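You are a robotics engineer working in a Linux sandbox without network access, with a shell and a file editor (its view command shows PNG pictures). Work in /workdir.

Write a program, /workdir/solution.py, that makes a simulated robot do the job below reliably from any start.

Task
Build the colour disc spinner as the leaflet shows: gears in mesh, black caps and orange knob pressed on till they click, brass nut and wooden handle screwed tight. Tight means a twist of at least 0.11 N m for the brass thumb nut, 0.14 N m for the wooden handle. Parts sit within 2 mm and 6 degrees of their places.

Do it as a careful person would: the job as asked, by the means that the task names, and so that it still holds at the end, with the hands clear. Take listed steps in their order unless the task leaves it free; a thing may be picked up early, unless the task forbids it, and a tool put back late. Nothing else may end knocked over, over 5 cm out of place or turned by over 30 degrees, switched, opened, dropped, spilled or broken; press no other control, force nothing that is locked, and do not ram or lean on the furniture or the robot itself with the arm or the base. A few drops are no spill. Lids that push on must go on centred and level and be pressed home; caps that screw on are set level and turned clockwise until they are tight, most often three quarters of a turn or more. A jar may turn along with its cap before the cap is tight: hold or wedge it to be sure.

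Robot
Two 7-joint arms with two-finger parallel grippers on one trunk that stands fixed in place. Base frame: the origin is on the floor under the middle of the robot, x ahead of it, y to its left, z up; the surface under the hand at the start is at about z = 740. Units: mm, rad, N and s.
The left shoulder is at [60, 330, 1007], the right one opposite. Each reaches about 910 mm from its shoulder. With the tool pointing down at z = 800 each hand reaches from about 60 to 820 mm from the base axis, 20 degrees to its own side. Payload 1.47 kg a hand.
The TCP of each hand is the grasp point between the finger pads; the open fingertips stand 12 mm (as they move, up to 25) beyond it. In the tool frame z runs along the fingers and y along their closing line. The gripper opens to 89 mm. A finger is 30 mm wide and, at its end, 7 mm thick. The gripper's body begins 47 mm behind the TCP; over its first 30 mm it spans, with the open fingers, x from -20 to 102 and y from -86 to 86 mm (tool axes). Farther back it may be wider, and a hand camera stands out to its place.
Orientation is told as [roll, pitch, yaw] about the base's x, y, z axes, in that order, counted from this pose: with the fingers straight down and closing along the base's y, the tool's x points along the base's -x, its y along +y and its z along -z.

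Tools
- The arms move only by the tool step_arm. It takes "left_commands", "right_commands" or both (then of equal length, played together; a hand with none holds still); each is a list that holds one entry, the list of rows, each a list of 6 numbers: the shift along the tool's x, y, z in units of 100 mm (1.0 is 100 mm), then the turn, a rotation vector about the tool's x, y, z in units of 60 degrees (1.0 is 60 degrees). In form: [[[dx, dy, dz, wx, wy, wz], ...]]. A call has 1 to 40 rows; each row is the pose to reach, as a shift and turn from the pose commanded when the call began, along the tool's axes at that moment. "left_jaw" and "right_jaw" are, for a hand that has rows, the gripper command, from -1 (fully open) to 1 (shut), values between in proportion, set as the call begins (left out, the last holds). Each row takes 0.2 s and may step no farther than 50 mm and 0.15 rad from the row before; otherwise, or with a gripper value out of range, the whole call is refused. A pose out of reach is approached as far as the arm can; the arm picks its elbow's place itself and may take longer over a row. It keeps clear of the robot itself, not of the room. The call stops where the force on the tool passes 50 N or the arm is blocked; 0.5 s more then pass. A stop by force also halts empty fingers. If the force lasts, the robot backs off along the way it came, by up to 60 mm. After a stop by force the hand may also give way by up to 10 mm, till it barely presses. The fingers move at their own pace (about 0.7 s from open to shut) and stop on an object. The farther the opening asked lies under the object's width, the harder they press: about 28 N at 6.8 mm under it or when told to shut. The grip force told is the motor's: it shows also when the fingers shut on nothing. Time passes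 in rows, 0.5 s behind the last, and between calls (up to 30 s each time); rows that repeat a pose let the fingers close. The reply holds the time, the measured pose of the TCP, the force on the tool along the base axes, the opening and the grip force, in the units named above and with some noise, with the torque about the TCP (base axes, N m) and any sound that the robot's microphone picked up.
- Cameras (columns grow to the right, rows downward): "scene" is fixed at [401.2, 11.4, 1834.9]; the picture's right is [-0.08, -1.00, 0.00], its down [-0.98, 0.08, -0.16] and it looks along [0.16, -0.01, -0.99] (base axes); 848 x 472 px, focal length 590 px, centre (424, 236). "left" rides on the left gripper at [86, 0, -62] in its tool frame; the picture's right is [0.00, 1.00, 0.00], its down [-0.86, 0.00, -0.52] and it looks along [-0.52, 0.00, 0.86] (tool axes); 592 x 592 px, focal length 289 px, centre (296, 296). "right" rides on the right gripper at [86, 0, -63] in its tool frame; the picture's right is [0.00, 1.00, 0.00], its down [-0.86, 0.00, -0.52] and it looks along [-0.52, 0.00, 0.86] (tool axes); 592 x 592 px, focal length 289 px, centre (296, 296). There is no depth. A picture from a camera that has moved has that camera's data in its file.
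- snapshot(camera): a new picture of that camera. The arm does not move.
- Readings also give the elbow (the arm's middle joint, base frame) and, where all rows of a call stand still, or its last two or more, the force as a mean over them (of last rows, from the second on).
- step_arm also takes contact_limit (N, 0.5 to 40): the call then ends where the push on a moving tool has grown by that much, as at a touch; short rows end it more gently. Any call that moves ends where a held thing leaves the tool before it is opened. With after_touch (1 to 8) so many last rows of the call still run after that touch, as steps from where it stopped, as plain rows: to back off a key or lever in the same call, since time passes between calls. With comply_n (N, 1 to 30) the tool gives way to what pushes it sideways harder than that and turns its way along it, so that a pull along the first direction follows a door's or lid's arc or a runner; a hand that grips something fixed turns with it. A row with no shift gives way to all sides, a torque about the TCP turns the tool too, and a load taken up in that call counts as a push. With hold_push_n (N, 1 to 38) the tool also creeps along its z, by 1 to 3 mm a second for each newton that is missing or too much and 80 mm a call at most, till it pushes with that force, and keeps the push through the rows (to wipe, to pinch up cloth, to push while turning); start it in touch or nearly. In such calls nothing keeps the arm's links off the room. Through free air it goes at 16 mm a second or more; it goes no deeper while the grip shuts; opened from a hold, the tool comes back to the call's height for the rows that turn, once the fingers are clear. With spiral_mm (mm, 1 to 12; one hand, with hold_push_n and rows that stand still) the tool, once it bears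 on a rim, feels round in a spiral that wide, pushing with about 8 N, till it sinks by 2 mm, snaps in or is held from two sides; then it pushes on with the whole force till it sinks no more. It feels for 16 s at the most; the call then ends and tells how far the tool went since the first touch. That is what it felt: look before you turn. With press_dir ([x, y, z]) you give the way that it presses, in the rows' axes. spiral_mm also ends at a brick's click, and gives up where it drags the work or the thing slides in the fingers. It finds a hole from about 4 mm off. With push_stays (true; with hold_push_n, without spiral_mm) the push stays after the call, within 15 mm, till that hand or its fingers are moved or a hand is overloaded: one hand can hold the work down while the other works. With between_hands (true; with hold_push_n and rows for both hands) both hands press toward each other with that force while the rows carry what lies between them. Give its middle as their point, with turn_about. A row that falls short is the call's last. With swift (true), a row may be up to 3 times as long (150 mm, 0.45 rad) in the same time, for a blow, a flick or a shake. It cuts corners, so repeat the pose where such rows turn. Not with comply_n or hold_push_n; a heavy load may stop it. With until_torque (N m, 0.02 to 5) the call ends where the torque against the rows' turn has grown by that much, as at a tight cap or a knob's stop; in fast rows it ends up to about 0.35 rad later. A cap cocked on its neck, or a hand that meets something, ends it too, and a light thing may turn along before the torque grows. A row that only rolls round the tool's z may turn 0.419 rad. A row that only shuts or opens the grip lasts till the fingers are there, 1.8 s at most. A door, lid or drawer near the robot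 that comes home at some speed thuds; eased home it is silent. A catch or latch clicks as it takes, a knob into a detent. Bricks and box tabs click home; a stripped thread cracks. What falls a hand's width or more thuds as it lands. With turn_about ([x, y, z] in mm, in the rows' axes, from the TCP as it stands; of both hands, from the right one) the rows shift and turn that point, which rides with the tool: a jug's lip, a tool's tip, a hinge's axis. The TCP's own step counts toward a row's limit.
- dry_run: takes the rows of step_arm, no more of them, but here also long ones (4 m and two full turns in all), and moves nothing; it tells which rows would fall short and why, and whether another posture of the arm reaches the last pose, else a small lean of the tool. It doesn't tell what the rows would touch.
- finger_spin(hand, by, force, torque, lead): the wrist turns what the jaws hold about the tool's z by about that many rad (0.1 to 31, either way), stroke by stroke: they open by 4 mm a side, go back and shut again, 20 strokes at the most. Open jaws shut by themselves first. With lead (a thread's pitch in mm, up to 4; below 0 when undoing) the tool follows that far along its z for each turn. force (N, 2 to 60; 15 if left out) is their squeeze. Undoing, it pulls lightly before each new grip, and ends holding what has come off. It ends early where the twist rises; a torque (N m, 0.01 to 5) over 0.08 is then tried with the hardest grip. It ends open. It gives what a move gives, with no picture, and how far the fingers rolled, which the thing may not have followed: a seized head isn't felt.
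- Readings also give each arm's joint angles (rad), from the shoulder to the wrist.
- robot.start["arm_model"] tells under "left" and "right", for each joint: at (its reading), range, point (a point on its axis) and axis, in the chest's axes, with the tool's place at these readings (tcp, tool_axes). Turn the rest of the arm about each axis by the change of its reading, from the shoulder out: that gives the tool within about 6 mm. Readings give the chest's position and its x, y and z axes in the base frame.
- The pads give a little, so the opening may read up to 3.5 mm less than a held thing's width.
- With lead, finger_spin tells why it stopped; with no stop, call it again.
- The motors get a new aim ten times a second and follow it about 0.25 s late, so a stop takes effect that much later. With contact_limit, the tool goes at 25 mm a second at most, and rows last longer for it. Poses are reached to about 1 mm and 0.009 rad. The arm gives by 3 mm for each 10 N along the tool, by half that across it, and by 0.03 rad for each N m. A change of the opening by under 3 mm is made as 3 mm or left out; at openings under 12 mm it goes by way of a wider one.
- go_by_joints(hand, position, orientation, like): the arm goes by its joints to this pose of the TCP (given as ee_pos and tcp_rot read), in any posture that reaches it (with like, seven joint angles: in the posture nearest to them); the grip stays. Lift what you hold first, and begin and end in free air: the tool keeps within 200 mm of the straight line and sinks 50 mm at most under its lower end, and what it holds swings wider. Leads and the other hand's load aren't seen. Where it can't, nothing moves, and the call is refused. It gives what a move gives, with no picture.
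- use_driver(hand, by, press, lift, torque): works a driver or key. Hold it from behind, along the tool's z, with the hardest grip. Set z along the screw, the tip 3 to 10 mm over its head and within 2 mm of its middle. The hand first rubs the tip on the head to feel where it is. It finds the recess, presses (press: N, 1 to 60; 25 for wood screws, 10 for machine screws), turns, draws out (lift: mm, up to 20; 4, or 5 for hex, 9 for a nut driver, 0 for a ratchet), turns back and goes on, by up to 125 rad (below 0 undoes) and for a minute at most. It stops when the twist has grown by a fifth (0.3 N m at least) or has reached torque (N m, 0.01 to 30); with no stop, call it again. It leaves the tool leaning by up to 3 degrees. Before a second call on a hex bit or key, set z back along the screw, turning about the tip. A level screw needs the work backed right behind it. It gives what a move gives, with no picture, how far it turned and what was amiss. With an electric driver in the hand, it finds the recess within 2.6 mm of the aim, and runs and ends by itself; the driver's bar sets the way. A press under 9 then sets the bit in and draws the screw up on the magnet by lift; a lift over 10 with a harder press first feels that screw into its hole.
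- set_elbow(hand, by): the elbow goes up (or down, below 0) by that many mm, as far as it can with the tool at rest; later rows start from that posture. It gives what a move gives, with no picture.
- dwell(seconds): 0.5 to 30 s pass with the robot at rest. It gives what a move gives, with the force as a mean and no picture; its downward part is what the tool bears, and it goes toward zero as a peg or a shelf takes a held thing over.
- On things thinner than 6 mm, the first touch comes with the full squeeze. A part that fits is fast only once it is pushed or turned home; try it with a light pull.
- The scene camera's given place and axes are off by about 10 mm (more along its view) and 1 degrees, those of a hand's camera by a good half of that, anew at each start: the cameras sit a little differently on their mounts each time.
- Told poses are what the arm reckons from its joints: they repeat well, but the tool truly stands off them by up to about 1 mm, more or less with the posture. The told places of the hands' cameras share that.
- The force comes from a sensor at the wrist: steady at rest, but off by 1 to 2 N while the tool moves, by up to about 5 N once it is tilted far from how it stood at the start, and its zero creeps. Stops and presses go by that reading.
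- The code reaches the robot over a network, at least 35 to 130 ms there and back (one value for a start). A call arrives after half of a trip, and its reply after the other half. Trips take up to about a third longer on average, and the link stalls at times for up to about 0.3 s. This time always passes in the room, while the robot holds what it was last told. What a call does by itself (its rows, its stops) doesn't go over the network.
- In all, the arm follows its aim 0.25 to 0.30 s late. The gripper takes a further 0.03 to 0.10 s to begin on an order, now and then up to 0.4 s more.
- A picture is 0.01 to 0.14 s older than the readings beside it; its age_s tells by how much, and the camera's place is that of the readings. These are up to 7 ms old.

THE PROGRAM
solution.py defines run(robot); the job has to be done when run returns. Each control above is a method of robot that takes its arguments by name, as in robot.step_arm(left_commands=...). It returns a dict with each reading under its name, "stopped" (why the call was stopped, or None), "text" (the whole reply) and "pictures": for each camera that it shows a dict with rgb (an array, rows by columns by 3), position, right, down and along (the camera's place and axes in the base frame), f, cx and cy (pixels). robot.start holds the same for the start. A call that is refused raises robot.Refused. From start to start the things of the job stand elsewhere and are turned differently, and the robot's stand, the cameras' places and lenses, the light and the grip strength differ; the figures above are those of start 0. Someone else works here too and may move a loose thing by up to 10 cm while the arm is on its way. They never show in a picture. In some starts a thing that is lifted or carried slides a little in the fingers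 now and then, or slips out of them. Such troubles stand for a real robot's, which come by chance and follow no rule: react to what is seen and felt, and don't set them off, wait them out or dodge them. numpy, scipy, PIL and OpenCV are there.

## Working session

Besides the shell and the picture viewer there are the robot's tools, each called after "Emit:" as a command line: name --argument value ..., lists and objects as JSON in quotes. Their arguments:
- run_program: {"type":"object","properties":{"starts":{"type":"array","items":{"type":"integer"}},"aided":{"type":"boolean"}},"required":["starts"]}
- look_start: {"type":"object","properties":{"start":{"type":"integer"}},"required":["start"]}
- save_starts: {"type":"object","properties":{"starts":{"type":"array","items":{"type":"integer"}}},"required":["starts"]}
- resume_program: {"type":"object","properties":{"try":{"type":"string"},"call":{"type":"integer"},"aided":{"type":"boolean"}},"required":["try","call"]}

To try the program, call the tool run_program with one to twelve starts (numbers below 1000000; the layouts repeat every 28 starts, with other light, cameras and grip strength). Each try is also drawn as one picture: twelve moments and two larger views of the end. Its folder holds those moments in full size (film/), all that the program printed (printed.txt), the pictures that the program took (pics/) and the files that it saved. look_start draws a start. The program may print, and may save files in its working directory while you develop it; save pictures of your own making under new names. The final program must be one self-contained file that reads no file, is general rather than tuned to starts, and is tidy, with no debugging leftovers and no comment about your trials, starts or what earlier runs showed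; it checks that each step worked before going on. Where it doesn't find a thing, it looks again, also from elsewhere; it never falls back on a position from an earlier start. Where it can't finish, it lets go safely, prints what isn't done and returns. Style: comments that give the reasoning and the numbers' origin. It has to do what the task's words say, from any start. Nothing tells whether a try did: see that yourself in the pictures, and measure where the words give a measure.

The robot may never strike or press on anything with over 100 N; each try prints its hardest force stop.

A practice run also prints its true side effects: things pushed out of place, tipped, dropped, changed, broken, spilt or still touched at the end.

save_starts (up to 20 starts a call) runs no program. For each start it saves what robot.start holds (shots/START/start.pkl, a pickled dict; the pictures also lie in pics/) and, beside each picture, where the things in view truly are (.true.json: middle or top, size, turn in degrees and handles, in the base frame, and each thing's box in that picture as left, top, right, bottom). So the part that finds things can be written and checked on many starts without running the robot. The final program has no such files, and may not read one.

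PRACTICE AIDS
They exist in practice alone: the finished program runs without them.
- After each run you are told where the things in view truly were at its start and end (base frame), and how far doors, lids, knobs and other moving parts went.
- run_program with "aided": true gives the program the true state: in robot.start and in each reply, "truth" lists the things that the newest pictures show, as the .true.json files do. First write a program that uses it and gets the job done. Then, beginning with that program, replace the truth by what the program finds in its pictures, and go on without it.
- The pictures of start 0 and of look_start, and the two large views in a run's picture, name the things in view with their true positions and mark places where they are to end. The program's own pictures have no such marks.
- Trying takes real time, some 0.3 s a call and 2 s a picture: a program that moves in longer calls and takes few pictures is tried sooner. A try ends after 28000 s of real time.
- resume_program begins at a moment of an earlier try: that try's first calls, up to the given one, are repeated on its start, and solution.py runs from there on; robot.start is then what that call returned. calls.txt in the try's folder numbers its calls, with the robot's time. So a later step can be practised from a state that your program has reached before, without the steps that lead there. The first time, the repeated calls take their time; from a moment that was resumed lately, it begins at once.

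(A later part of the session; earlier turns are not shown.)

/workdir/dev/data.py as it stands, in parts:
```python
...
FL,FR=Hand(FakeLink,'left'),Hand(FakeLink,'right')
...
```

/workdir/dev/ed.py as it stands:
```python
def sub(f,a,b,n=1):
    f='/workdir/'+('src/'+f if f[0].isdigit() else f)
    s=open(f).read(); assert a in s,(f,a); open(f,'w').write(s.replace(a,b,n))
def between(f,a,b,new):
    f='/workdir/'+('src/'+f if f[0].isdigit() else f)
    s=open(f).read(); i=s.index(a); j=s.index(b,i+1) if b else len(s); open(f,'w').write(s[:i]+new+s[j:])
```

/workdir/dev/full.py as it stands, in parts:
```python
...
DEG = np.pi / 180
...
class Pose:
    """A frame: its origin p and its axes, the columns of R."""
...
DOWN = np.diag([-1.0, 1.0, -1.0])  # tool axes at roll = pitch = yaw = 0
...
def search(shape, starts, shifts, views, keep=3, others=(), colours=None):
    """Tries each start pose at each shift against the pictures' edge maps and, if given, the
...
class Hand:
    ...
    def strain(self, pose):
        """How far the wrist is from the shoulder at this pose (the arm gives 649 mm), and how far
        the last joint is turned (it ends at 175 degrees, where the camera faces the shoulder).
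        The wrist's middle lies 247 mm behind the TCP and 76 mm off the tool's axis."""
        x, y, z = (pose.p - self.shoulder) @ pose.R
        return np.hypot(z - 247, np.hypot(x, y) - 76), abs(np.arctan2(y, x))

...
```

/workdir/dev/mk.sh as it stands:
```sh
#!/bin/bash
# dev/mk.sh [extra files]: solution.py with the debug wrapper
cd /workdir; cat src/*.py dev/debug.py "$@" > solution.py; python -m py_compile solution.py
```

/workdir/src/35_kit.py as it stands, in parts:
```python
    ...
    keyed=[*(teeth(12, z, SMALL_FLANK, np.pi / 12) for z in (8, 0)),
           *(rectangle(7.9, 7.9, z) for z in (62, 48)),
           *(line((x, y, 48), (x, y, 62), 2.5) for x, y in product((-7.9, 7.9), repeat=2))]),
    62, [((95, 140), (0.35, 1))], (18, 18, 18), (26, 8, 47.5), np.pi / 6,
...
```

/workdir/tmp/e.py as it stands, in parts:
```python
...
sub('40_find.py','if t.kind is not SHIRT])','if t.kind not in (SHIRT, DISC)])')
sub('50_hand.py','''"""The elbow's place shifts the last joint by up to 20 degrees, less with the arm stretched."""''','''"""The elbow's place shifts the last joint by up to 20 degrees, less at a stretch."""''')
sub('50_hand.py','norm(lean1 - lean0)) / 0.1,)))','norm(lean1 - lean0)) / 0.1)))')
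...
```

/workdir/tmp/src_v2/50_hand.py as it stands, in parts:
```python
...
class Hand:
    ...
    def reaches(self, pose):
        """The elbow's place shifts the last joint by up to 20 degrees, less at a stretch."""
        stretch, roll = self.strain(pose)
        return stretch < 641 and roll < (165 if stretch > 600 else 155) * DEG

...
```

```bash
cd /workdir; sed -i 's/\*(rectangle(7.9, 7.9, z) for z in (62, 48)),/*(rectangle(7.87, 7.87, z) for z in (62, 47.5)),/; s/line((x, y, 48), (x, y, 62), 2.5) for x, y in product((-7.9, 7.9), repeat=2)/line((x, y, 47.5), (x, y, 62), 2.5) for x, y in product((-7.87, 7.87), repeat=2)/' src/35_kit.py; dev/mk.sh; cat > tmp/ms.py <<'E'
from data import *
import re
rows=[]
for f in glob.glob('/workdir/runs/02[0-7]*/log.txt'):
    for l in open(f):
        m=re.search(r'step ([lr]) .*?\[([-\d. ]+)\] \[([-\d. ]+)\] gap .* q \[([-\d. ]+)\]',l)
        if m:
            p,e,q=(np.array(m[i].split(),float) for i in(2,3,4)); h=FL if m[1]=='l' else FR
            P=Pose(p,Rotation.from_euler('xyz',e*DEG).as_matrix()@DOWN)
            rows.append((h.strain(P)[0],q[3],q[5],'out of reach' in l,f.split('/')[-2],l[:150]))
rows.sort(key=lambda r:r[0]); print(len(rows))
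for r in rows[:40]: print(f'{r[0]:.0f}',*r[1:5],r[5][:110])
print([ (round(r[0]),r[1],r[2],r[4]) for r in rows if r[3] and r[0]<600])
E
dev/py tmp/ms.py; grep -B6 -A12 "#427\]" runs/027_start112/log.txt | cut -c1-330 | head -30
```

```text
16551
104 3.2 -0.5 True 027_start112 [ 914.8 #427]       step r 26  [ 350.2 -316.8  807.4] [-30.9  -0.8 102.4] gap 29.6 F [-0.2 -0.7 -0.5] q [-0.9 
117 2.9 -0.7 False 027_start112 [ 916.6 #428]       step r 6  [ 350.4 -318.   889.2] [-30.9  -0.7 102.3] gap 29.6 F [-0.4 -0.2 -0.9] q [-1.  -
145 3.1 0.4 False 027_start120 [ 334.1 #126]       step l 16 {'contact_limit': 3} [280.4 310.1 768.8] [-0.1  0.  79.8] gap 20.0 F [ 0.  -0.2 
145 3.1 0.4 False 027_start120 [ 335.1 #127]       step l 1  [280.5 310.1 768.8] [-0.1  0.  79.8] gap 33.6 F [-0.1 -0.2  0. ] q [ 0.3 -0.4 -0
146 3.1 0.4 False 027_start120 [ 448.6 #179]       step l 1  [281.7 318.1 768.7] [-0.1  0.2 80.3] gap 33.6 F [-0.4 -0.1  0.4] q [ 0.1 -0.4 -0
147 3.1 0.2 False 020_start0 [1148.9 #502]       step r 1  [ 317.9 -308.2  769.4] [-0.2 -9.9 32.5] gap 15.6 F [-0.4  0.1 -0.4] q [-0.1 -0.3
147 3.1 0.4 False 027_start120 [ 447.5 #178]       step l 16 {'contact_limit': 3} [282.3 317.5 768.7] [-0.1  0.2 80.3] gap 20.0 F [0.  0.  1.
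147 3.1 0.2 False 020_start0 [1147.1 #501]       step r 9 {'contact_limit': 5} [ 317.7 -308.2  769.3] [-0.2 -9.8 32.5] gap 29.7 F [-0.5  0.
149 3.1 0.6 False 027_start120 [ 330.5 #125]       step l 40  [279.4 310.  798.8] [-0.2  0.  80.2] gap 20.0 F [-0.2 -0.3  0.2] q [ 0.3 -0.6 -
149 3.1 0.7 False 024_start30 [ 392.0 #164]       step r 7  [ 223.8 -186.6  808.1] [-0.1 -0.1 70.9] gap 88.7 F [-0.4  0.1  0.3] q [ 0.4 -0.7
149 3.1 1.0 False 024_start30 [1140.3 #504]       step r 18  [ 245.6 -240.4  831.1] [ 0.1  0.4 97.5] gap 88.7 F [0.  0.5 0.3] q [ 0.  -0.9  
150 3.1 0.6 False 027_start120 [ 443.8 #177]       step l 25  [280.7 317.5 798.9] [-0.1  0.2 80.2] gap 20.0 F [-0.5 -0.4  0.3] q [ 0.1 -0.6 -
151 3.1 0.5 False 027_start120 [ 464.4 #189]       step l 9 {'contact_limit': 5} [283.1 323.  770. ] [  0.1  -4.7 -99.1] gap 34.4 F [-0.5 -0.
151 3.1 0.5 False 027_start120 [ 465.4 #190]       step l 1  [283.1 322.9 770.1] [  0.1  -4.7 -99.1] gap 20.0 F [-0.6 -0.1  0.3] q [-0.5 -0.4
151 3.1 0.5 False 020_start0 [1150.7 #503]       step r 5  [ 317.2 -308.4  814.2] [-0.2 -9.8 32.5] gap 15.6 F [-0.5  0.  -0.6] q [-0.2 -0.6
152 3.1 0.7 False 027_start120 [ 336.4 #128]       step l 3  [281.  309.8 804. ] [-0.2  0.  79.8] gap 33.6 F [ 0.1  0.1 -0.1] q [ 0.3 -0.6 -0
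152 3.1 0.5 False 020_start0 [1144.5 #500]       step r 1  [ 318.1 -307.5  804.7] [ 0.1 -9.6 32.9] gap 29.7 F [-0.4  0.1 -0.4] q [-0.2 -0.5
152 3.1 0.6 False 027_start120 [ 449.9 #180]       step l 3  [281.9 317.7 803.8] [-0.1  0.2 80.3] gap 33.6 F [-0.3 -0.2 -0.1] q [ 0.1 -0.6 -0
153 3.1 0.7 False 027_start120 [ 337.4 #129]       step l 2  [278.1 296.1 807.6] [ 0.2 -0.2 79.8] gap 88.8 F [-0.3  0.1 -0.1] q [ 0.3 -0.6 -0
153 3.0 0.3 False 027_start112 [ 909.5 #425]       step r 4  [ 344.  -322.1  801.7] [ -0.2 -15.   25. ] gap 88.8 F [-0.3 -0.3  0.1] q [-0.2 -
153 3.1 0.5 False 020_start0 [1143.1 #498]       step r 3  [ 317.8 -308.8  814.6] [ 0.  -9.6 32.9] gap 29.7 F [-0.6  0.2 -0.5] q [-0.2 -0.6
154 3.1 0.7 False 027_start120 [ 450.9 #181]       step l 2  [278.5 296.  807.5] [ 0.2 -0.2 79.8] gap 88.3 F [-0.3 -0.3  0.3] q [ 0.1 -0.6  0
154 3.1 0.7 False 024_start30 [ 390.0 #163]       step r 26  [ 226.  -181.7  807.5] [  0.    0.  104.4] gap 88.7 F [-0.4 -0.1  0.4] q [ 0.5 
154 3.1 0.8 False 027_start120 [ 459.1 #184]       step l 7  [283.  323.6 807.3] [   0.     0.1 -100. ] gap 88.3 F [-0.4 -0.2  0.1] q [-0.4 -
155 3.1 0.7 False 027_start120 [ 457.0 #183]       step l 26  [282.3 318.1 807.4] [   0.    -0.2 -133.6] gap 88.3 F [-0.4 -0.2 -0.2] q [-0.3 
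155 3.1 0.7 False 027_start120 [ 343.5 #131]       step l 26  [281.9 318.6 807. ] [  -0.2   -0.2 -133.9] gap 88.8 F [-0.1 -0.2  0.1] q [-0.2 
156 3.1 0.7 False 027_start120 [ 345.6 #132]       step l 7  [283.3 323.7 807.8] [  -0.1   -0.2 -100.2] gap 88.8 F [-0.1 -0.1  0.2] q [-0.3 -
156 3.0 0.4 False 027_start119 [1025.5 #468]       step r 4  [ 344.1 -322.3  801.9] [  0.2 -14.6  25. ] gap 88.9 F [-0.1 -0.3  0. ] q [-0.6 -
156 3.1 0.5 False 027_start120 [ 352.3 #138]       step l 1  [282.1 320.3 768.9] [  0.   -9.8 -99.9] gap 20.0 F [-0.8  0.   0.2] q [-0.2 -0.4
156 3.1 0.5 False 027_start120 [ 351.2 #137]       step l 9 {'contact_limit': 5} [282.3 320.3 769.1] [  0.   -9.8 -99.9] gap 33.6 F [-0.8  0.
157 3.0 0.8 False 027_start120 [ 461.9 #188]       step l 1  [282.9 323.1 804.9] [  0.1  -4.8 -99.1] gap 34.4 F [-0.7 -0.3  0.4] q [-0.5 -0.6
157 3.1 0.8 False 024_start30 [1146.2 #506]       step r 26  [ 241.4 -212.   830.7] [   0.     0.  -116.3] gap 88.7 F [-0.2  0.4  0. ] q [ 0
159 3.1 0.4 False 027_start131 [ 585.0 #258]       step l 1  [291.7 374.8 767. ] [  0.    0.2 150.1] gap 19.2 F [ 0.5  0.2 -0.3] q [-0.2 -0.3
160 3.1 0.4 False 027_start131 [ 584.0 #257]       step l 9 {'contact_limit': 5} [291.8 374.8 767. ] [  0.    0.2 150.1] gap 33.5 F [ 0.4 -0.
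160 3.0 0.8 False 027_start120 [ 467.1 #191]       step l 5  [282.6 322.4 815. ] [  0.1  -4.7 -99.1] gap 20.0 F [-0.4 -0.1  0.3] q [-0.5 -0.7
160 3.1 0.8 False 024_start30 [1148.2 #507]       step r 7  [ 240.1 -205.5  830.6] [ -0.1  -0.1 -82.6] gap 88.7 F [0.  0.2 0.1] q [ 0.6 -0.7
160 3.0 0.8 False 027_start120 [ 460.8 #186]       step l 2  [283.1 322.7 815.4] [  0.1  -4.8 -99. ] gap 34.4 F [-0.5 -0.2  0.7] q [-0.5 -0.7
162 3.0 0.7 False 027_start120 [ 348.7 #136]       step l 1  [282.3 320.1 803.8] [   0.1   -9.7 -100.4] gap 33.6 F [-0.6 -0.3  0.1] q [-0.3 -
162 3.0 0.3 False 027_start112 [ 908.1 #424]       step r 26  [ 347.9 -320.8  801.4] [ -4.1 -12.9  42.2] gap 88.8 F [ 0.  -0.2  0. ] q [-0.2 
163 3.0 0.4 False 027_start119 [1024.1 #467]       step r 26  [ 348.4 -320.8  802.1] [ -4.1 -12.8  42.4] gap 88.9 F [-0.3 -0.5 -0.3] q [-0.5 
[(104, np.float64(3.2), np.float64(-0.5), '027_start112')]
[ 902.2 #423]       view 102 inspect
[ 908.1 #424]       step r 26  [ 347.9 -320.8  801.4] [ -4.1 -12.9  42.2] gap 88.8 F [ 0.  -0.2  0. ] q [-0.2 -0.4  0.3  3.   0.7  0.3  1.9] E [-300. 1297.]  
[ 909.5 #425]       step r 4  [ 344.  -322.1  801.7] [ -0.2 -15.   25. ] gap 88.8 F [-0.3 -0.3  0.1] q [-0.2 -0.4  0.4  3.   0.8  0.3  2.1] E [-297. 1295.]  
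[ 909.5 #426]       view 103 inspect
[ 909.5 #426]   -> inspect orange knob [ 370.23 -309.27  748.48] tilt 90 az -170 yaw -79.8 s=0.65| true d=[ 0.23 -0.27  0.48] tilt 90 yaw -80.0 foot 737.0 cpu 0.4
[ 909.5 #426] take right [ 356.9  -311.65  769.29] off-vertical 50 grip [ 2.41  0.   35.23] slant [-0.64  0.   -0.77] lean 35 cost 14.3 gap 30
[ 914.8 #427]       step r 26  [ 350.2 -316.8  807.4] [-30.9  -0.8 102.4] gap 29.6 F [-0.2 -0.7 -0.5] q [-0.9 -0.2  0.4  3.2 -1.1 -0.5  2. ] E [-302. 1303.]  ["right hand out of reach, approached as far as the arm can: row 15 (row 15: the arm would meet the robot's body; short by 1.0 mm and 0.105 rad)"]
[ 914.8 #427]   !! take the right hand was stopped on its way: out of reach
[ 916.6 #428]       step r 6  [ 350.4 -318.   889.2] [-30.9  -0.7 102.3] gap 29.6 F [-0.4 -0.2 -0.9] q [-1.  -0.6  0.5  2.9 -2.  -0.7  3.1] E [-214. 1278.]  
[ 916.6 #428] survey 
[ 921.4 #429]       step r 21  [ 399.6 -449.7  999.6] [  -0.1   -0.1 -149.9] gap 29.6 F [0.1 0.  0.2] q [-2.4 -0.4  1.8  1.8 -2.8 -1.3  1.9] E [-289. 1277.]  
[ 925.6 #430]       go_b r  {'position': [399.6, -449.7, 999.6], 'like': [-0.3388766795487394, 0.08299999999999996, 0.0, 1.817, 0.0, 1.2415926535897932, -0.8644683331381158], 'orientation': [-0.002, -0.001, -2.616]} [ 399.9 -449.4 1000.1] [  -0.2   -0.1 -150. ] gap 29.6 F [ 0.  -0.1  0.4] q [-0.1 -0.4 -0.2  2.3 -0.1  1.2 -0.8] E
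[ 927.8 #431]       step l 8  [535.2 565.6 905.7] [  -0.1   22.1 -179.8] gap 88.8 F [-0.4  1.5  0. ] q [-0.4  0.1 -0.1  2.2  0.4  0.5 -0.8] E [ 364. 1294.]  
[ 927.8 #432]       view 104 survey
[ 929.7 #433]       step l 6  [503.8 364.3 905.1] [  0.   22.1 179.8] gap 88.8 F [-0.3  1.5  0. ] q [-0.2 -0.2  0.1  2.6  0.2  0.4 -0.2] E [ 321. 1304.]  
[ 929.7 #434]       view 105 survey
[ 931.4 #435]       step l 5  [665.3 345.  904.3] [ -0.1  22.  179.8] gap 88.8 F [-0.7  1.6  0.3] q [-0.2  0.3  0.2  2.  -0.1  0.5  0. ] E [ 345. 1272.]  
[ 931.4 #436]       view 106 survey
[ 933.6 #437]       step l 7  [665.2  84.4 905.1] [  0.   21.9 170. ] gap 88.8 F [-0.5  1.4 -0.4] q [ 0.2  0.4  0.2  1.8 -0.3  0.6  0.4] E [ 279. 1249.]  
[ 933.6 #438]       view 107 survey
```

```bash
cd /workdir; cat > tmp/e3.py <<'E'
from ed import *
sub('50_hand.py','''        """The elbow's place shifts the last joint by up to 20 degrees, less at a stretch."""
        stretch, roll = self.strain(pose)
        return stretch < 641 and''','''        """The elbow's place shifts the last joint by up to 20 degrees, less at a stretch. With the
        wrist nearer than 140 mm, the folded arm meets its own shoulder."""
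        stretch, roll = self.strain(pose)
        return 140 < stretch < 641 and''')
E
dev/py tmp/e3.py; dev/mk.sh; awk 'length>100' src/*.py; cat tmp/sv.py | head -40; (time dev/py tmp/sv.py) 2>&1 | tail -40
```

```text
from data import *
def one(k):
    V=survey(k); W=furn(k); t0=time.process_time()
    P=find_parts(list(KIT),V,W,[])
    bad=[f'{t.kind.name} s={t.score:.2f} err {err(k,t)[0]:.0f} tilt {err(k,t)[1]:.0f}' for t in P if err(k,t)[0]>7 or abs(err(k,t)[1])>20]
    miss=list(KIT)
    for t in P: miss.remove(t.kind)
    h=[t for t in P if t.kind is HANDLE]
    return f'{k} {time.process_time()-t0:.0f}s handle {h and round(h[0].score,2)} min {min(t.score for t in P):.2f} miss {[m.name for m in miss]} {bad}'
pmap(one,range(28))
0 25s handle 0.66 min 0.46 miss [] []
1 19s handle 0.58 min 0.55 miss [] []
2 25s handle 0.63 min 0.51 miss [] []
3 20s handle 0.61 min 0.53 miss [] []
4 27s handle 0.51 min 0.50 miss [] []
5 33s handle 0.48 min 0.45 miss [] []
6 17s handle 0.54 min 0.49 miss [] []
7 21s handle 0.46 min 0.46 miss [] []
8 21s handle 0.54 min 0.46 miss [] []
9 31s handle 0.67 min 0.50 miss [] []
10 13s handle 0.55 min 0.55 miss [] []
11 13s handle 0.68 min 0.47 miss [] []
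12 20s handle 0.67 min 0.59 miss [] []
13 12s handle 0.66 min 0.57 miss [] []
14 21s handle 0.58 min 0.55 miss [] []
15 14s handle 0.54 min 0.51 miss [] []
16 21s handle 0.57 min 0.56 miss [] []
17 16s handle 0.64 min 0.58 miss [] []
18 11s handle 0.56 min 0.56 miss [] []
19 19s handle 0.65 min 0.56 miss [] []
20 22s handle 0.6 min 0.49 miss [] []
21 26s handle 0.44 min 0.44 miss [] []
22 27s handle 0.43 min 0.43 miss [] []
23 19s handle 0.71 min 0.57 miss [] []
24 18s handle 0.66 min 0.56 miss [] []
25 21s handle 0.5 min 0.47 miss [] []
26 22s handle 0.7 min 0.54 miss [] []
27 18s handle 0.64 min 0.48 miss [] []

real	4m53.318s
user	9m35.889s
sys	0m1.727s
```

Emit:
run_program --starts '[113,115,116,118,121,123,124,125,127]' --aided true

```text
start 113: the program ran to its end; ended at 948 s after 377 calls; force stops 0; side effects: none; picture: runs/028_start113/film.png
truly, at the start (base frame, mm): spinner base middle [570.0, 54.0, 793.0], turned -152.0 degrees; short white spacer middle [589.0, 449.0, 761.0], turned 9.0 degrees; short white spacer middle [585.0, 409.0, 761.0], turned 36.0 degrees; tall grey spacer middle [538.0, 328.0, 766.0], turned 180.0 degrees; yellow double gear middle [712.0, 250.0, 771.0], turned 65.0 degrees; green pinion middle [558.0, 248.0, 787.0], turned 149.0 degrees; red crank gear middle [718.0, 409.0, 767.0], turned 30.0 degrees; rainbow disc middle [689.0, -172.0, 763.0], turned 88.0 degrees; black axle cap middle [712.0, -290.0, 763.0], turned -45.0 degrees; black axle cap middle [620.0, -307.0, 763.0], turned -79.0 degrees; orange crank knob middle [598.0, -342.0, 764.0], turned -32.0 degrees; brass thumb nut middle [687.0, -334.0, 763.0], turned 104.0 degrees; wooden handle middle [559.0, -262.0, 769.0], turned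 -154.0 degrees; disc parts board middle [620.0, -249.0, 748.0], turned -89.0 degrees; gear parts board middle [630.0, 338.0, 748.0], turned -90.0 degrees
truly, at the end (base frame, mm): spinner base middle [382.0, -2.0, 793.0], turned 91.0 degrees; short white spacer middle [381.0, 81.0, 767.0], turned -9.0 degrees; yellow double gear middle [382.0, 27.0, 787.0], turned 85.0 degrees; green pinion middle [381.0, 81.0, 803.0], turned 106.0 degrees; red crank gear middle [383.0, -37.0, 793.0], turned -4.0 degrees; rainbow disc middle [382.0, 81.0, 827.0], turned 106.0 degrees; black axle cap middle [382.0, 26.0, 810.0], turned 63.0 degrees; black axle cap middle [382.0, -37.0, 810.0], turned 62.0 degrees; orange crank knob middle [351.0, -34.0, 805.0], turned 40.0 degrees; brass thumb nut middle [381.0, 81.0, 843.0], turned -130.0 degrees; wooden handle middle [383.0, -124.0, 800.0], turned 140.0 degrees; disc parts board middle [620.0, -249.0, 748.0], turned -89.0 degrees; gear parts board middle [630.0, 338.0, 748.0], turned -90.0 degrees; blue cloth middle [611.0, -459.0, 766.0], its own corners [[733.0, -455.0, 745.0], [625.0, -495.0, 745.0], [490.0, -485.0, 764.0], [623.0, -465.0, 792.0]], 20% lying open; grey tray middle [635.0, -485.0, 752.0], turned 180.0 degrees
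tall grey spacer on the first axle: it isn't at [537. 328. 765.]
The spinner is built.

start 115: the program ran to its end; ended at 909 s after 346 calls; force stops 0; side effects: none; picture: runs/028_start115/film.png
truly, at the start (base frame, mm): spinner base middle [597.0, 92.0, 793.0], turned -24.0 degrees; short white spacer middle [577.0, 264.0, 761.0], turned 50.0 degrees; short white spacer middle [528.0, 417.0, 761.0], turned 64.0 degrees; tall grey spacer middle [615.0, 451.0, 766.0], turned -45.0 degrees; yellow double gear middle [665.0, 293.0, 771.0], turned -91.0 degrees; green pinion middle [515.0, 267.0, 787.0], turned -111.0 degrees; red crank gear middle [723.0, 432.0, 767.0], turned 143.0 degrees; rainbow disc middle [660.0, -188.0, 763.0], turned -83.0 degrees; black axle cap middle [511.0, -175.0, 763.0], turned 86.0 degrees; black axle cap middle [739.0, -266.0, 763.0], turned 111.0 degrees; orange crank knob middle [646.0, -343.0, 764.0], turned -125.0 degrees; brass thumb nut middle [582.0, -337.0, 763.0], turned -101.0 degrees; wooden handle middle [543.0, -84.0, 753.0], turned -87.0 degrees; gear parts board middle [616.0, 353.0, 748.0], turned -91.0 degrees; disc parts board middle [626.0, -233.0, 748.0], turned -83.0 degrees
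truly, at the end (base frame, mm): spinner base middle [370.0, 1.0, 793.0], turned 89.0 degrees; short white spacer middle [371.0, 83.0, 767.0], turned 70.0 degrees; yellow double gear middle [370.0, 29.0, 787.0], turned -124.0 degrees; green pinion middle [371.0, 83.0, 803.0], turned -176.0 degrees; red crank gear middle [369.0, -34.0, 793.0], turned 176.0 degrees; rainbow disc middle [371.0, 83.0, 827.0], turned 3.0 degrees; black axle cap middle [369.0, -34.0, 810.0], turned 123.0 degrees; black axle cap middle [370.0, 29.0, 810.0], turned -127.0 degrees; orange crank knob middle [401.0, -37.0, 805.0], turned -96.0 degrees; brass thumb nut middle [371.0, 83.0, 843.0], turned -21.0 degrees; wooden handle middle [369.0, -121.0, 800.0], turned 162.0 degrees; disc parts board middle [626.0, -233.0, 748.0], turned -83.0 degrees; gear parts board middle [616.0, 353.0, 748.0], turned -91.0 degrees; blue cloth middle [611.0, -459.0, 766.0], its own corners [[733.0, -455.0, 745.0], [625.0, -495.0, 745.0], [490.0, -485.0, 764.0], [623.0, -465.0, 792.0]], 20% lying open; grey tray middle [635.0, -485.0, 752.0], turned 180.0 degrees
The spinner is built.

start 116: the program ran to its end; ended at 1329 s after 514 calls; force stops 0; side effects: none; picture: runs/028_start116/film.png
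truly, at the start (base frame, mm): spinner base middle [647.0, 15.0, 793.0], turned 14.0 degrees; short white spacer middle [784.0, 309.0, 750.0], turned 71.0 degrees; short white spacer middle [627.0, 265.0, 761.0], turned -135.0 degrees; tall grey spacer middle [669.0, 180.0, 766.0], turned 45.0 degrees; yellow double gear middle [754.0, 218.0, 771.0], turned 102.0 degrees; green pinion middle [573.0, 455.0, 760.0], turned -175.0 degrees; red crank gear middle [686.0, 389.0, 767.0], turned -96.0 degrees; rainbow disc middle [731.0, -269.0, 763.0], turned -161.0 degrees; black axle cap middle [560.0, -354.0, 747.0], turned -23.0 degrees; black axle cap middle [578.0, -234.0, 763.0], turned -83.0 degrees; orange crank knob middle [621.0, -274.0, 764.0], turned -176.0 degrees; brass thumb nut middle [533.0, -300.0, 747.0], turned -94.0 degrees; wooden handle middle [801.0, -415.0, 753.0], turned -84.0 degrees; disc parts board middle [680.0, -288.0, 748.0], turned -90.0 degrees
truly, at the end (base frame, mm): spinner base middle [400.0, 1.0, 793.0], turned 90.0 degrees; short white spacer middle [400.0, 83.0, 767.0], turned -135.0 degrees; yellow double gear middle [400.0, 29.0, 787.0], turned 69.0 degrees; green pinion middle [400.0, 83.0, 803.0], turned 9.0 degrees; red crank gear middle [400.0, -34.0, 793.0], turned -177.0 degrees; rainbow disc middle [400.0, 83.0, 827.0], turned -81.0 degrees; black axle cap middle [401.0, -34.0, 810.0], turned 13.0 degrees; black axle cap middle [400.0, 29.0, 810.0], turned -4.0 degrees; orange crank knob middle [432.0, -32.0, 805.0], turned -68.0 degrees; brass thumb nut middle [400.0, 84.0, 843.0], turned -37.0 degrees; wooden handle middle [401.0, -121.0, 800.0], turned -116.0 degrees; gear parts board middle [644.0, 289.0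, 748.0], turned -89.0 degrees; disc parts board middle [680.0, -288.0, 748.0], turned -90.0 degrees; blue cloth middle [661.0, -531.0, 765.0], its own corners [[783.0, -526.0, 745.0], [676.0, -567.0, 745.0], [542.0, -565.0, 758.0], [673.0, -538.0, 793.0]], 20% lying open; grey tray middle [685.0, -558.0, 752.0], turned -180.0 degrees; orange t-shirt middle [695.0, 555.0, 746.0], its own corners (two of the hem, then the upper outer ends) [[861.0, 679.0, 742.0], [528.0, 679.0, 742.0], [626.0, 576.0, 745.0], [763.0, 572.0, 745.0]], the middle of its top edge [695.0, 655.0, 746.0], 49% lying open
The spinner is built.

start 118: the program ran to its end; ended at 1033 s after 394 calls; force stops 0; side effects: none; picture: runs/028_start118/film.png
truly, at the start (base frame, mm): spinner base middle [602.0, -141.0, 793.0], turned 13.0 degrees; short white spacer middle [544.0, 281.0, 745.0], turned -18.0 degrees; short white spacer middle [566.0, 204.0, 750.0], turned 119.0 degrees; tall grey spacer middle [644.0, 296.0, 766.0], turned 107.0 degrees; yellow double gear middle [692.0, 96.0, 771.0], turned -62.0 degrees; green pinion middle [503.0, 81.0, 755.0], turned 75.0 degrees; red crank gear middle [743.0, 264.0, 767.0], turned -37.0 degrees; rainbow disc middle [714.0, -349.0, 763.0], turned -89.0 degrees; black axle cap middle [526.0, -313.0, 747.0], turned -114.0 degrees; black axle cap middle [568.0, -399.0, 763.0], turned 142.0 degrees; orange crank knob middle [577.0, -459.0, 764.0], turned 122.0 degrees; brass thumb nut middle [689.0, -484.0, 763.0], turned 97.0 degrees; wooden handle middle [550.0, -501.0, 753.0], turned -154.0 degrees; gear parts board middle [686.0, 193.0, 748.0], turned -90.0 degrees; disc parts board middle [675.0, -390.0,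 748.0], turned -89.0 degrees
truly, at the end (base frame, mm): spinner base middle [343.0, 0.0, 793.0], turned 90.0 degrees; short white spacer middle [343.0, 83.0, 767.0], turned 86.0 degrees; yellow double gear middle [343.0, 29.0, 787.0], turned -115.0 degrees; green pinion middle [343.0, 83.0, 803.0], turned 166.0 degrees; red crank gear middle [343.0, -35.0, 793.0], turned -175.0 degrees; rainbow disc middle [343.0, 83.0, 827.0], turned -14.0 degrees; black axle cap middle [343.0, -35.0, 810.0], turned -79.0 degrees; black axle cap middle [343.0, 29.0, 810.0], turned -154.0 degrees; orange crank knob middle [375.0, -32.0, 805.0], turned -79.0 degrees; brass thumb nut middle [343.0, 83.0, 843.0], turned -149.0 degrees; wooden handle middle [343.0, -122.0, 800.0], turned -177.0 degrees; gear parts board middle [687.0, 193.0, 748.0], turned -90.0 degrees; disc parts board middle [675.0, -390.0, 748.0], turned -89.0 degrees; orange t-shirt middle [695.0, 455.0, 746.0], its own corners (two of the hem, then the upper outer ends) [[861.0, 579.0, 742.0], [528.0, 579.0, 742.0], [626.0, 476.0, 745.0], [763.0, 472.0, 745.0]], the middle of its top edge [695.0, 555.0, 746.0], 49% lying open
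The spinner is built.

start 121: the program ran to its end; ended at 998 s after 382 calls; force stops 0; side effects: none; picture: runs/028_start121/film.png
truly, at the start (base frame, mm): spinner base middle [578.0, -139.0, 793.0], turned -179.0 degrees; short white spacer middle [609.0, 349.0, 761.0], turned -177.0 degrees; short white spacer middle [614.0, 252.0, 761.0], turned -52.0 degrees; tall grey spacer middle [670.0, 190.0, 766.0], turned 168.0 degrees; yellow double gear middle [774.0, 177.0, 771.0], turned 89.0 degrees; green pinion middle [695.0, 127.0, 787.0], turned 106.0 degrees; red crank gear middle [733.0, 312.0, 767.0], turned 171.0 degrees; rainbow disc middle [734.0, -300.0, 763.0], turned -36.0 degrees; black axle cap middle [661.0, -406.0, 763.0], turned -43.0 degrees; black axle cap middle [621.0, -341.0, 763.0], turned 133.0 degrees; orange crank knob middle [529.0, -466.0, 748.0], turned -179.0 degrees; brass thumb nut middle [658.0, -467.0, 753.0], turned -178.0 degrees; wooden handle middle [596.0, -262.0, 769.0], turned -2.0 degrees; orange t-shirt middle [695.0, 505.0, 746.0], its own corners (two of the hem, then the upper outer ends) [[861.0, 629.0, 742.0], [528.0, 629.0, 742.0], [626.0, 526.0, 745.0], [763.0, 522.0, 745.0]], the middle of its top edge [695.0, 605.0, 746.0], 49% lying open
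truly, at the end (base frame, mm): spinner base middle [398.0, 1.0, 793.0], turned 90.0 degrees; short white spacer middle [398.0, 83.0, 767.0], turned -60.0 degrees; yellow double gear middle [398.0, 29.0, 787.0], turned -79.0 degrees; green pinion middle [398.0, 83.0, 803.0], turned 65.0 degrees; red crank gear middle [398.0, -34.0, 793.0], turned -177.0 degrees; rainbow disc middle [398.0, 83.0, 827.0], turned -115.0 degrees; black axle cap middle [398.0, 29.0, 810.0], turned 65.0 degrees; black axle cap middle [399.0, -34.0, 810.0], turned -145.0 degrees; orange crank knob middle [430.0, -33.0, 805.0], turned -107.0 degrees; brass thumb nut middle [398.0, 83.0, 843.0], turned 153.0 degrees; wooden handle middle [399.0, -121.0, 800.0], turned -23.0 degrees; gear parts board middle [680.0, 238.0, 748.0], turned -90.0 degrees; disc parts board middle [680.0, -338.0, 748.0], turned -90.0 degrees; orange t-shirt middle [695.0, 505.0, 746.0], its own corners (two of the hem, then the upper outer ends) [[861.0, 629.0, 742.0], [528.0, 629.0, 742.0], [626.0, 526.0, 745.0], [763.0, 522.0, 745.0]], the middle of its top edge [695.0, 605.0, 746.0], 49% lying open; blue cloth middle [661.0, -559.0, 766.0], its own corners [[783.0, -555.0, 745.0], [676.0, -595.0, 745.0], [540.0, -586.0, 764.0], [673.0, -565.0, 792.0]], 20% lying open
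The spinner is built.

start 123: the program ran to its end; ended at 1278 s after 541 calls; force stops 0; side effects: none; picture: runs/028_start123/film.png
truly, at the start (base frame, mm): spinner base middle [650.0, 42.0, 793.0], turned -168.0 degrees; short white spacer middle [651.0, 313.0, 761.0], turned -87.0 degrees; short white spacer middle [549.0, 190.0, 745.0], turned 10.0 degrees; tall grey spacer middle [707.0, 358.0, 766.0], turned 160.0 degrees; yellow double gear middle [713.0, 216.0, 771.0], turned 17.0 degrees; green pinion middle [531.0, 402.0, 756.0], turned -98.0 degrees; red crank gear middle [786.0, 333.0, 767.0], turned 160.0 degrees; rainbow disc middle [615.0, -166.0, 762.0], turned -59.0 degrees; black axle cap middle [723.0, -417.0, 747.0], turned 83.0 degrees; black axle cap middle [836.0, -243.0, 749.0], turned -172.0 degrees; orange crank knob middle [728.0, -340.0, 764.0], turned -18.0 degrees; brass thumb nut middle [619.0, -314.0, 763.0], turned 116.0 degrees; wooden handle middle [493.0, -378.0, 753.0], turned 48.0 degrees; blue cloth middle [661.0, -509.0, 766.0], its own corners [[783.0, -505.0, 745.0], [675.0, -545.0, 745.0], [540.0, -535.0, 764.0], [673.0, -515.0, 792.0]], 20% lying open; gear parts board middle [694.0, 282.0, 748.0], turned -97.0 degrees; grey tray middle [685.0, -535.0, 752.0], turned 180.0 degrees
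truly, at the end (base frame, mm): spinner base middle [399.0, -1.0, 793.0], turned 89.0 degrees; short white spacer middle [400.0, 82.0, 767.0], turned -128.0 degrees; yellow double gear middle [399.0, 28.0, 787.0], turned 24.0 degrees; green pinion middle [401.0, 82.0, 803.0], turned -54.0 degrees; red crank gear middle [398.0, -36.0, 793.0], turned 177.0 degrees; rainbow disc middle [401.0, 82.0, 827.0], turned -54.0 degrees; black axle cap middle [399.0, -36.0, 810.0], turned -9.0 degrees; black axle cap middle [399.0, 28.0, 810.0], turned -58.0 degrees; orange crank knob middle [430.0, -38.0, 805.0], turned -140.0 degrees; brass thumb nut middle [400.0, 82.0, 843.0], turned -166.0 degrees; wooden handle middle [397.0, -123.0, 800.0], turned -137.0 degrees; disc parts board middle [678.0, -277.0, 748.0], turned -83.0 degrees; gear parts board middle [694.0, 282.0, 748.0], turned -97.0 degrees; blue cloth middle [661.0, -509.0, 766.0], its own corners [[783.0, -505.0, 745.0], [675.0, -545.0, 745.0], [540.0, -535.0, 764.0], [673.0, -515.0, 792.0]], 20% lying open; grey tray middle [685.0, -535.0, 752.0], turned 180.0 degrees; orange t-shirt middle [695.0, 555.0, 746.0], its own corners (two of the hem, then the upper outer ends) [[861.0, 679.0, 742.0], [529.0, 679.0, 742.0], [626.0, 576.0, 745.0], [764.0, 571.0, 745.0]], the middle of its top edge [695.0, 655.0, 746.0], 49% lying open
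short white spacer on the long axle: it doesn't look as expected from over the grasp
short white spacer on the long axle: it isn't at [652. 313. 761.]
red crank gear on the first axle: the left hand was stopped on its way: stopped in row 7 (left hand): the held thing left the tool; the commanded pose is now the measured one
The spinner is built.

start 124: the program ran to its end; ended at 1311 s after 559 calls; force stops 0; side effects: none; picture: runs/028_start124/film.png
truly, at the start (base frame, mm): spinner base middle [593.0, -2.0, 793.0], turned 158.0 degrees; short white spacer middle [571.0, 159.0, 750.0], turned 2.0 degrees; short white spacer middle [611.0, 364.0, 761.0], turned -172.0 degrees; tall grey spacer middle [525.0, 264.0, 766.0], turned 20.0 degrees; yellow double gear middle [680.0, 228.0, 771.0], turned -90.0 degrees; green pinion middle [542.0, 399.0, 787.0], turned -122.0 degrees; red crank gear middle [734.0, 368.0, 767.0], turned 13.0 degrees; rainbow disc middle [697.0, -266.0, 763.0], turned -173.0 degrees; black axle cap middle [638.0, -117.0, 749.0], turned -179.0 degrees; black axle cap middle [600.0, -251.0, 763.0], turned -116.0 degrees; orange crank knob middle [716.0, -181.0, 764.0], turned -171.0 degrees; brass thumb nut middle [621.0, -376.0, 763.0], turned -50.0 degrees; wooden handle middle [698.0, -396.0, 769.0], turned 127.0 degrees; disc parts board middle [630.0, -288.0, 748.0], turned -90.0 degrees; gear parts board middle [630.0, 288.0, 748.0], turned -90.0 degrees; blue cloth middle [611.0, -508.0, 766.0], its own corners [[733.0, -505.0, 745.0], [626.0, -545.0, 745.0], [490.0, -535.0, 764.0], [623.0, -515.0, 792.0]], 20% lying open
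truly, at the end (base frame, mm): spinner base middle [401.0, 1.0, 793.0], turned 90.0 degrees; short white spacer middle [401.0, 84.0, 767.0], turned -142.0 degrees; yellow double gear middle [401.0, 29.0, 787.0], turned -61.0 degrees; green pinion middle [401.0, 84.0, 803.0], turned -144.0 degrees; red crank gear middle [401.0, -34.0, 793.0], turned -7.0 degrees; rainbow disc middle [401.0, 84.0, 827.0], turned -54.0 degrees; black axle cap middle [401.0, 29.0, 810.0], turned -144.0 degrees; black axle cap middle [400.0, -34.0, 810.0], turned -36.0 degrees; orange crank knob middle [369.0, -30.0, 805.0], turned 71.0 degrees; brass thumb nut middle [401.0, 83.0, 843.0], turned 73.0 degrees; wooden handle middle [400.0, -121.0, 800.0], turned -38.0 degrees; gear parts board middle [630.0, 288.0, 748.0], turned -90.0 degrees; disc parts board middle [630.0, -288.0, 748.0], turned -90.0 degrees; blue cloth middle [611.0, -508.0, 766.0], its own corners [[733.0, -505.0, 745.0], [626.0, -545.0, 745.0], [490.0, -535.0, 764.0], [623.0, -515.0, 792.0]], 20% lying open; grey tray middle [635.0, -535.0, 752.0], turned -180.0 degrees; orange t-shirt middle [645.0, 555.0, 746.0], its own corners (two of the hem, then the upper outer ends) [[811.0, 679.0, 742.0], [478.0, 679.0, 742.0], [576.0, 576.0, 745.0], [713.0, 572.0, 745.0]], the middle of its top edge [645.0, 655.0, 746.0], 49% lying open
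red crank gear on the first axle: it slipped out of the fingers
black cap on the middle axle: the right hand was stopped on its way: stopped in row 16 (right hand): the held thing left the tool; the commanded pose is now the measured one
brass nut on the long axle: it isn't at [ 620. -376.  763.]
brass nut on the long axle: it slipped out of the fingers
The spinner is built.

start 125: the program ran to its end; ended at 1127 s after 468 calls; force stops 0; side effects: none; picture: runs/028_start125/film.png
truly, at the start (base frame, mm): spinner base middle [622.0, 86.0, 793.0], turned 11.0 degrees; short white spacer middle [616.0, 346.0, 761.0], turned 22.0 degrees; short white spacer middle [556.0, 327.0, 750.0], turned 89.0 degrees; tall grey spacer middle [593.0, 391.0, 766.0], turned 91.0 degrees; yellow double gear middle [728.0, 281.0, 771.0], turned -91.0 degrees; green pinion middle [618.0, 267.0, 787.0], turned -91.0 degrees; red crank gear middle [751.0, 393.0, 767.0], turned -1.0 degrees; rainbow disc middle [709.0, -173.0, 763.0], turned 4.0 degrees; black axle cap middle [606.0, -149.0, 763.0], turned 45.0 degrees; black axle cap middle [581.0, -190.0, 763.0], turned 178.0 degrees; orange crank knob middle [794.0, -282.0, 764.0], turned -155.0 degrees; brass thumb nut middle [614.0, -300.0, 763.0], turned -61.0 degrees; wooden handle middle [677.0, -269.0, 769.0], turned -14.0 degrees; gear parts board middle [678.0, 341.0, 748.0], turned -91.0 degrees; disc parts board middle [685.0, -198.0, 748.0], turned -87.0 degrees; orange t-shirt middle [695.0, 605.0, 746.0], its own corners (two of the hem, then the upper outer ends) [[861.0, 729.0, 742.0], [528.0, 729.0, 742.0], [626.0, 626.0, 745.0], [763.0, 622.0, 745.0]], the middle of its top edge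 [695.0, 705.0, 746.0], 49% lying open
truly, at the end (base frame, mm): spinner base middle [400.0, -1.0, 793.0], turned 90.0 degrees; short white spacer middle [400.0, 82.0, 767.0], turned 18.0 degrees; yellow double gear middle [400.0, 28.0, 787.0], turned -91.0 degrees; green pinion middle [400.0, 82.0, 803.0], turned -145.0 degrees; red crank gear middle [400.0, -36.0, 793.0], turned -7.0 degrees; rainbow disc middle [400.0, 82.0, 827.0], turned 36.0 degrees; black axle cap middle [400.0, 28.0, 810.0], turned 123.0 degrees; black axle cap middle [400.0, -36.0, 810.0], turned -116.0 degrees; orange crank knob middle [368.0, -32.0, 805.0], turned -34.0 degrees; brass thumb nut middle [400.0, 82.0, 843.0], turned 32.0 degrees; wooden handle middle [399.0, -123.0, 800.0], turned -62.0 degrees; gear parts board middle [678.0, 341.0, 748.0], turned -91.0 degrees; disc parts board middle [685.0, -198.0, 748.0], turned -87.0 degrees; blue cloth middle [661.0, -458.0, 766.0], its own corners [[783.0, -455.0, 745.0], [675.0, -495.0, 745.0], [540.0, -485.0, 764.0], [673.0, -465.0, 792.0]], 20% lying open; grey tray middle [685.0, -485.0, 752.0], turned -180.0 degrees
wooden handle on the stud: the right hand was stopped on its way: stopped in row 12 (right hand): the held thing left the tool; the commanded pose is now the measured one
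rainbow disc on the long axle: the right hand was stopped on its way: stopped in row 7 (right hand): the held thing left the tool; the commanded pose is now the measured one
The spinner is built.

start 127: the program ran to its end; ended at 1089 s after 432 calls; force stops 0; side effects: none; picture: runs/028_start127/film.png
truly, at the start (base frame, mm): spinner base middle [633.0, 71.0, 793.0], turned 4.0 degrees; short white spacer middle [579.0, 205.0, 761.0], turned -96.0 degrees; short white spacer middle [816.0, 364.0, 745.0], turned 169.0 degrees; tall grey spacer middle [556.0, 401.0, 750.0], turned -117.0 degrees; yellow double gear middle [722.0, 216.0, 771.0], turned -91.0 degrees; green pinion middle [608.0, 261.0, 787.0], turned 96.0 degrees; red crank gear middle [720.0, 331.0, 767.0], turned -91.0 degrees; rainbow disc middle [720.0, -248.0, 763.0], turned -90.0 degrees; black axle cap middle [661.0, -138.0, 749.0], turned 85.0 degrees; black axle cap middle [688.0, -343.0, 763.0], turned -179.0 degrees; orange crank knob middle [581.0, -318.0, 764.0], turned 95.0 degrees; brass thumb nut middle [773.0, -374.0, 763.0], turned -88.0 degrees; wooden handle middle [563.0, -138.0, 753.0], turned -65.0 degrees; gear parts board middle [674.0, 278.0, 748.0], turned -91.0 degrees; disc parts board middle [680.0, -288.0, 748.0], turned -90.0 degrees; orange t-shirt middle [695.0, 555.0, 746.0], its own corners (two of the hem, then the upper outer ends) [[861.0, 679.0, 742.0], [529.0, 679.0, 742.0], [626.0, 576.0, 745.0], [764.0, 571.0, 745.0]], the middle of its top edge [695.0, 655.0, 746.0], 49% lying open
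truly, at the end (base frame, mm): spinner base middle [399.0, -1.0, 793.0], turned 91.0 degrees; short white spacer middle [398.0, 82.0, 767.0], turned -33.0 degrees; yellow double gear middle [399.0, 28.0, 787.0], turned -1.0 degrees; green pinion middle [397.0, 82.0, 803.0], turned 38.0 degrees; red crank gear middle [400.0, -36.0, 793.0], turned -5.0 degrees; rainbow disc middle [397.0, 82.0, 827.0], turned -53.0 degrees; black axle cap middle [400.0, -36.0, 810.0], turned 142.0 degrees; black axle cap middle [398.0, 28.0, 810.0], turned -70.0 degrees; orange crank knob middle [368.0, -33.0, 805.0], turned 57.0 degrees; brass thumb nut middle [397.0, 82.0, 843.0], turned -147.0 degrees; wooden handle middle [401.0, -123.0, 800.0], turned 116.0 degrees; gear parts board middle [674.0, 278.0, 748.0], turned -91.0 degrees; disc parts board middle [680.0, -288.0, 748.0], turned -90.0 degrees; blue cloth middle [661.0, -509.0, 766.0], its own corners [[783.0, -505.0, 745.0], [675.0, -545.0, 745.0], [540.0, -535.0, 764.0], [673.0, -515.0, 792.0]], 20% lying open; grey tray middle [685.0, -535.0, 752.0], turned 180.0 degrees; orange t-shirt middle [695.0, 555.0, 746.0], its own corners (two of the hem, then the upper outer ends) [[861.0, 679.0, 742.0], [529.0, 679.0, 742.0], [626.0, 576.0, 745.0], [764.0, 571.0, 745.0]], the middle of its top edge [695.0, 655.0, 746.0], 49% lying open
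The spinner is built.
```

```bash
cd /workdir; for r in runs/028_*; do echo "== $r"; grep -E '!!|take_off|push_away|make_room' $r/log.txt | grep -v "attempt\|advance" | cut -c1-170; done
```

```text
== runs/028_start113
[ 279.4 #105]   !! inspect it isn't at [537. 328. 765.]
== runs/028_start115
== runs/028_start116
[ 126.4 #65] make_room wooden handle [ 800.42 -416.5   753.05] tilt 90 az -175 yaw -88.1 s=0.61
[ 126.4 #65] push_away tray [ 684.66 -537.71  752.5 ] tilt 0 az 27 yaw -0.1 s=0.70
[ 494.3 #199] make_room short white spacer [783.55 308.98 749.82] tilt 90 az -20 yaw 70.6 s=0.62
[ 494.3 #199] push_away board [664.47 289.04 748.  ] tilt 0 az 151 yaw 91.8 s=0.72
== runs/028_start118
== runs/028_start121
== runs/028_start123
[ 419.6 #174]   !! take it doesn't look as expected from over the grasp
[ 428.9 #179]   !! inspect it isn't at [652. 313. 761.]
[ 658.3 #302]   !! stage the left hand was stopped on its way: stopped in row 7 (left hand): the held thing left the tool; the commanded pose is now the measured one
== runs/028_start124
[ 729.9 #329]   !! aim_at the right hand was stopped on its way: stopped in row 16 (right hand): the held thing left the tool; the commanded pose is now the measured one
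[ 991.3 #457]   !! inspect it isn't at [ 620. -376.  763.]
== runs/028_start125
[ 138.0 #73]   !! stage the right hand was stopped on its way: stopped in row 12 (right hand): the held thing left the tool; the commanded pose is now the measured one
[ 848.8 #390]   !! aim_at the right hand was stopped on its way: stopped in row 7 (right hand): the held thing left the tool; the commanded pose is now the measured one
== runs/028_start127
```

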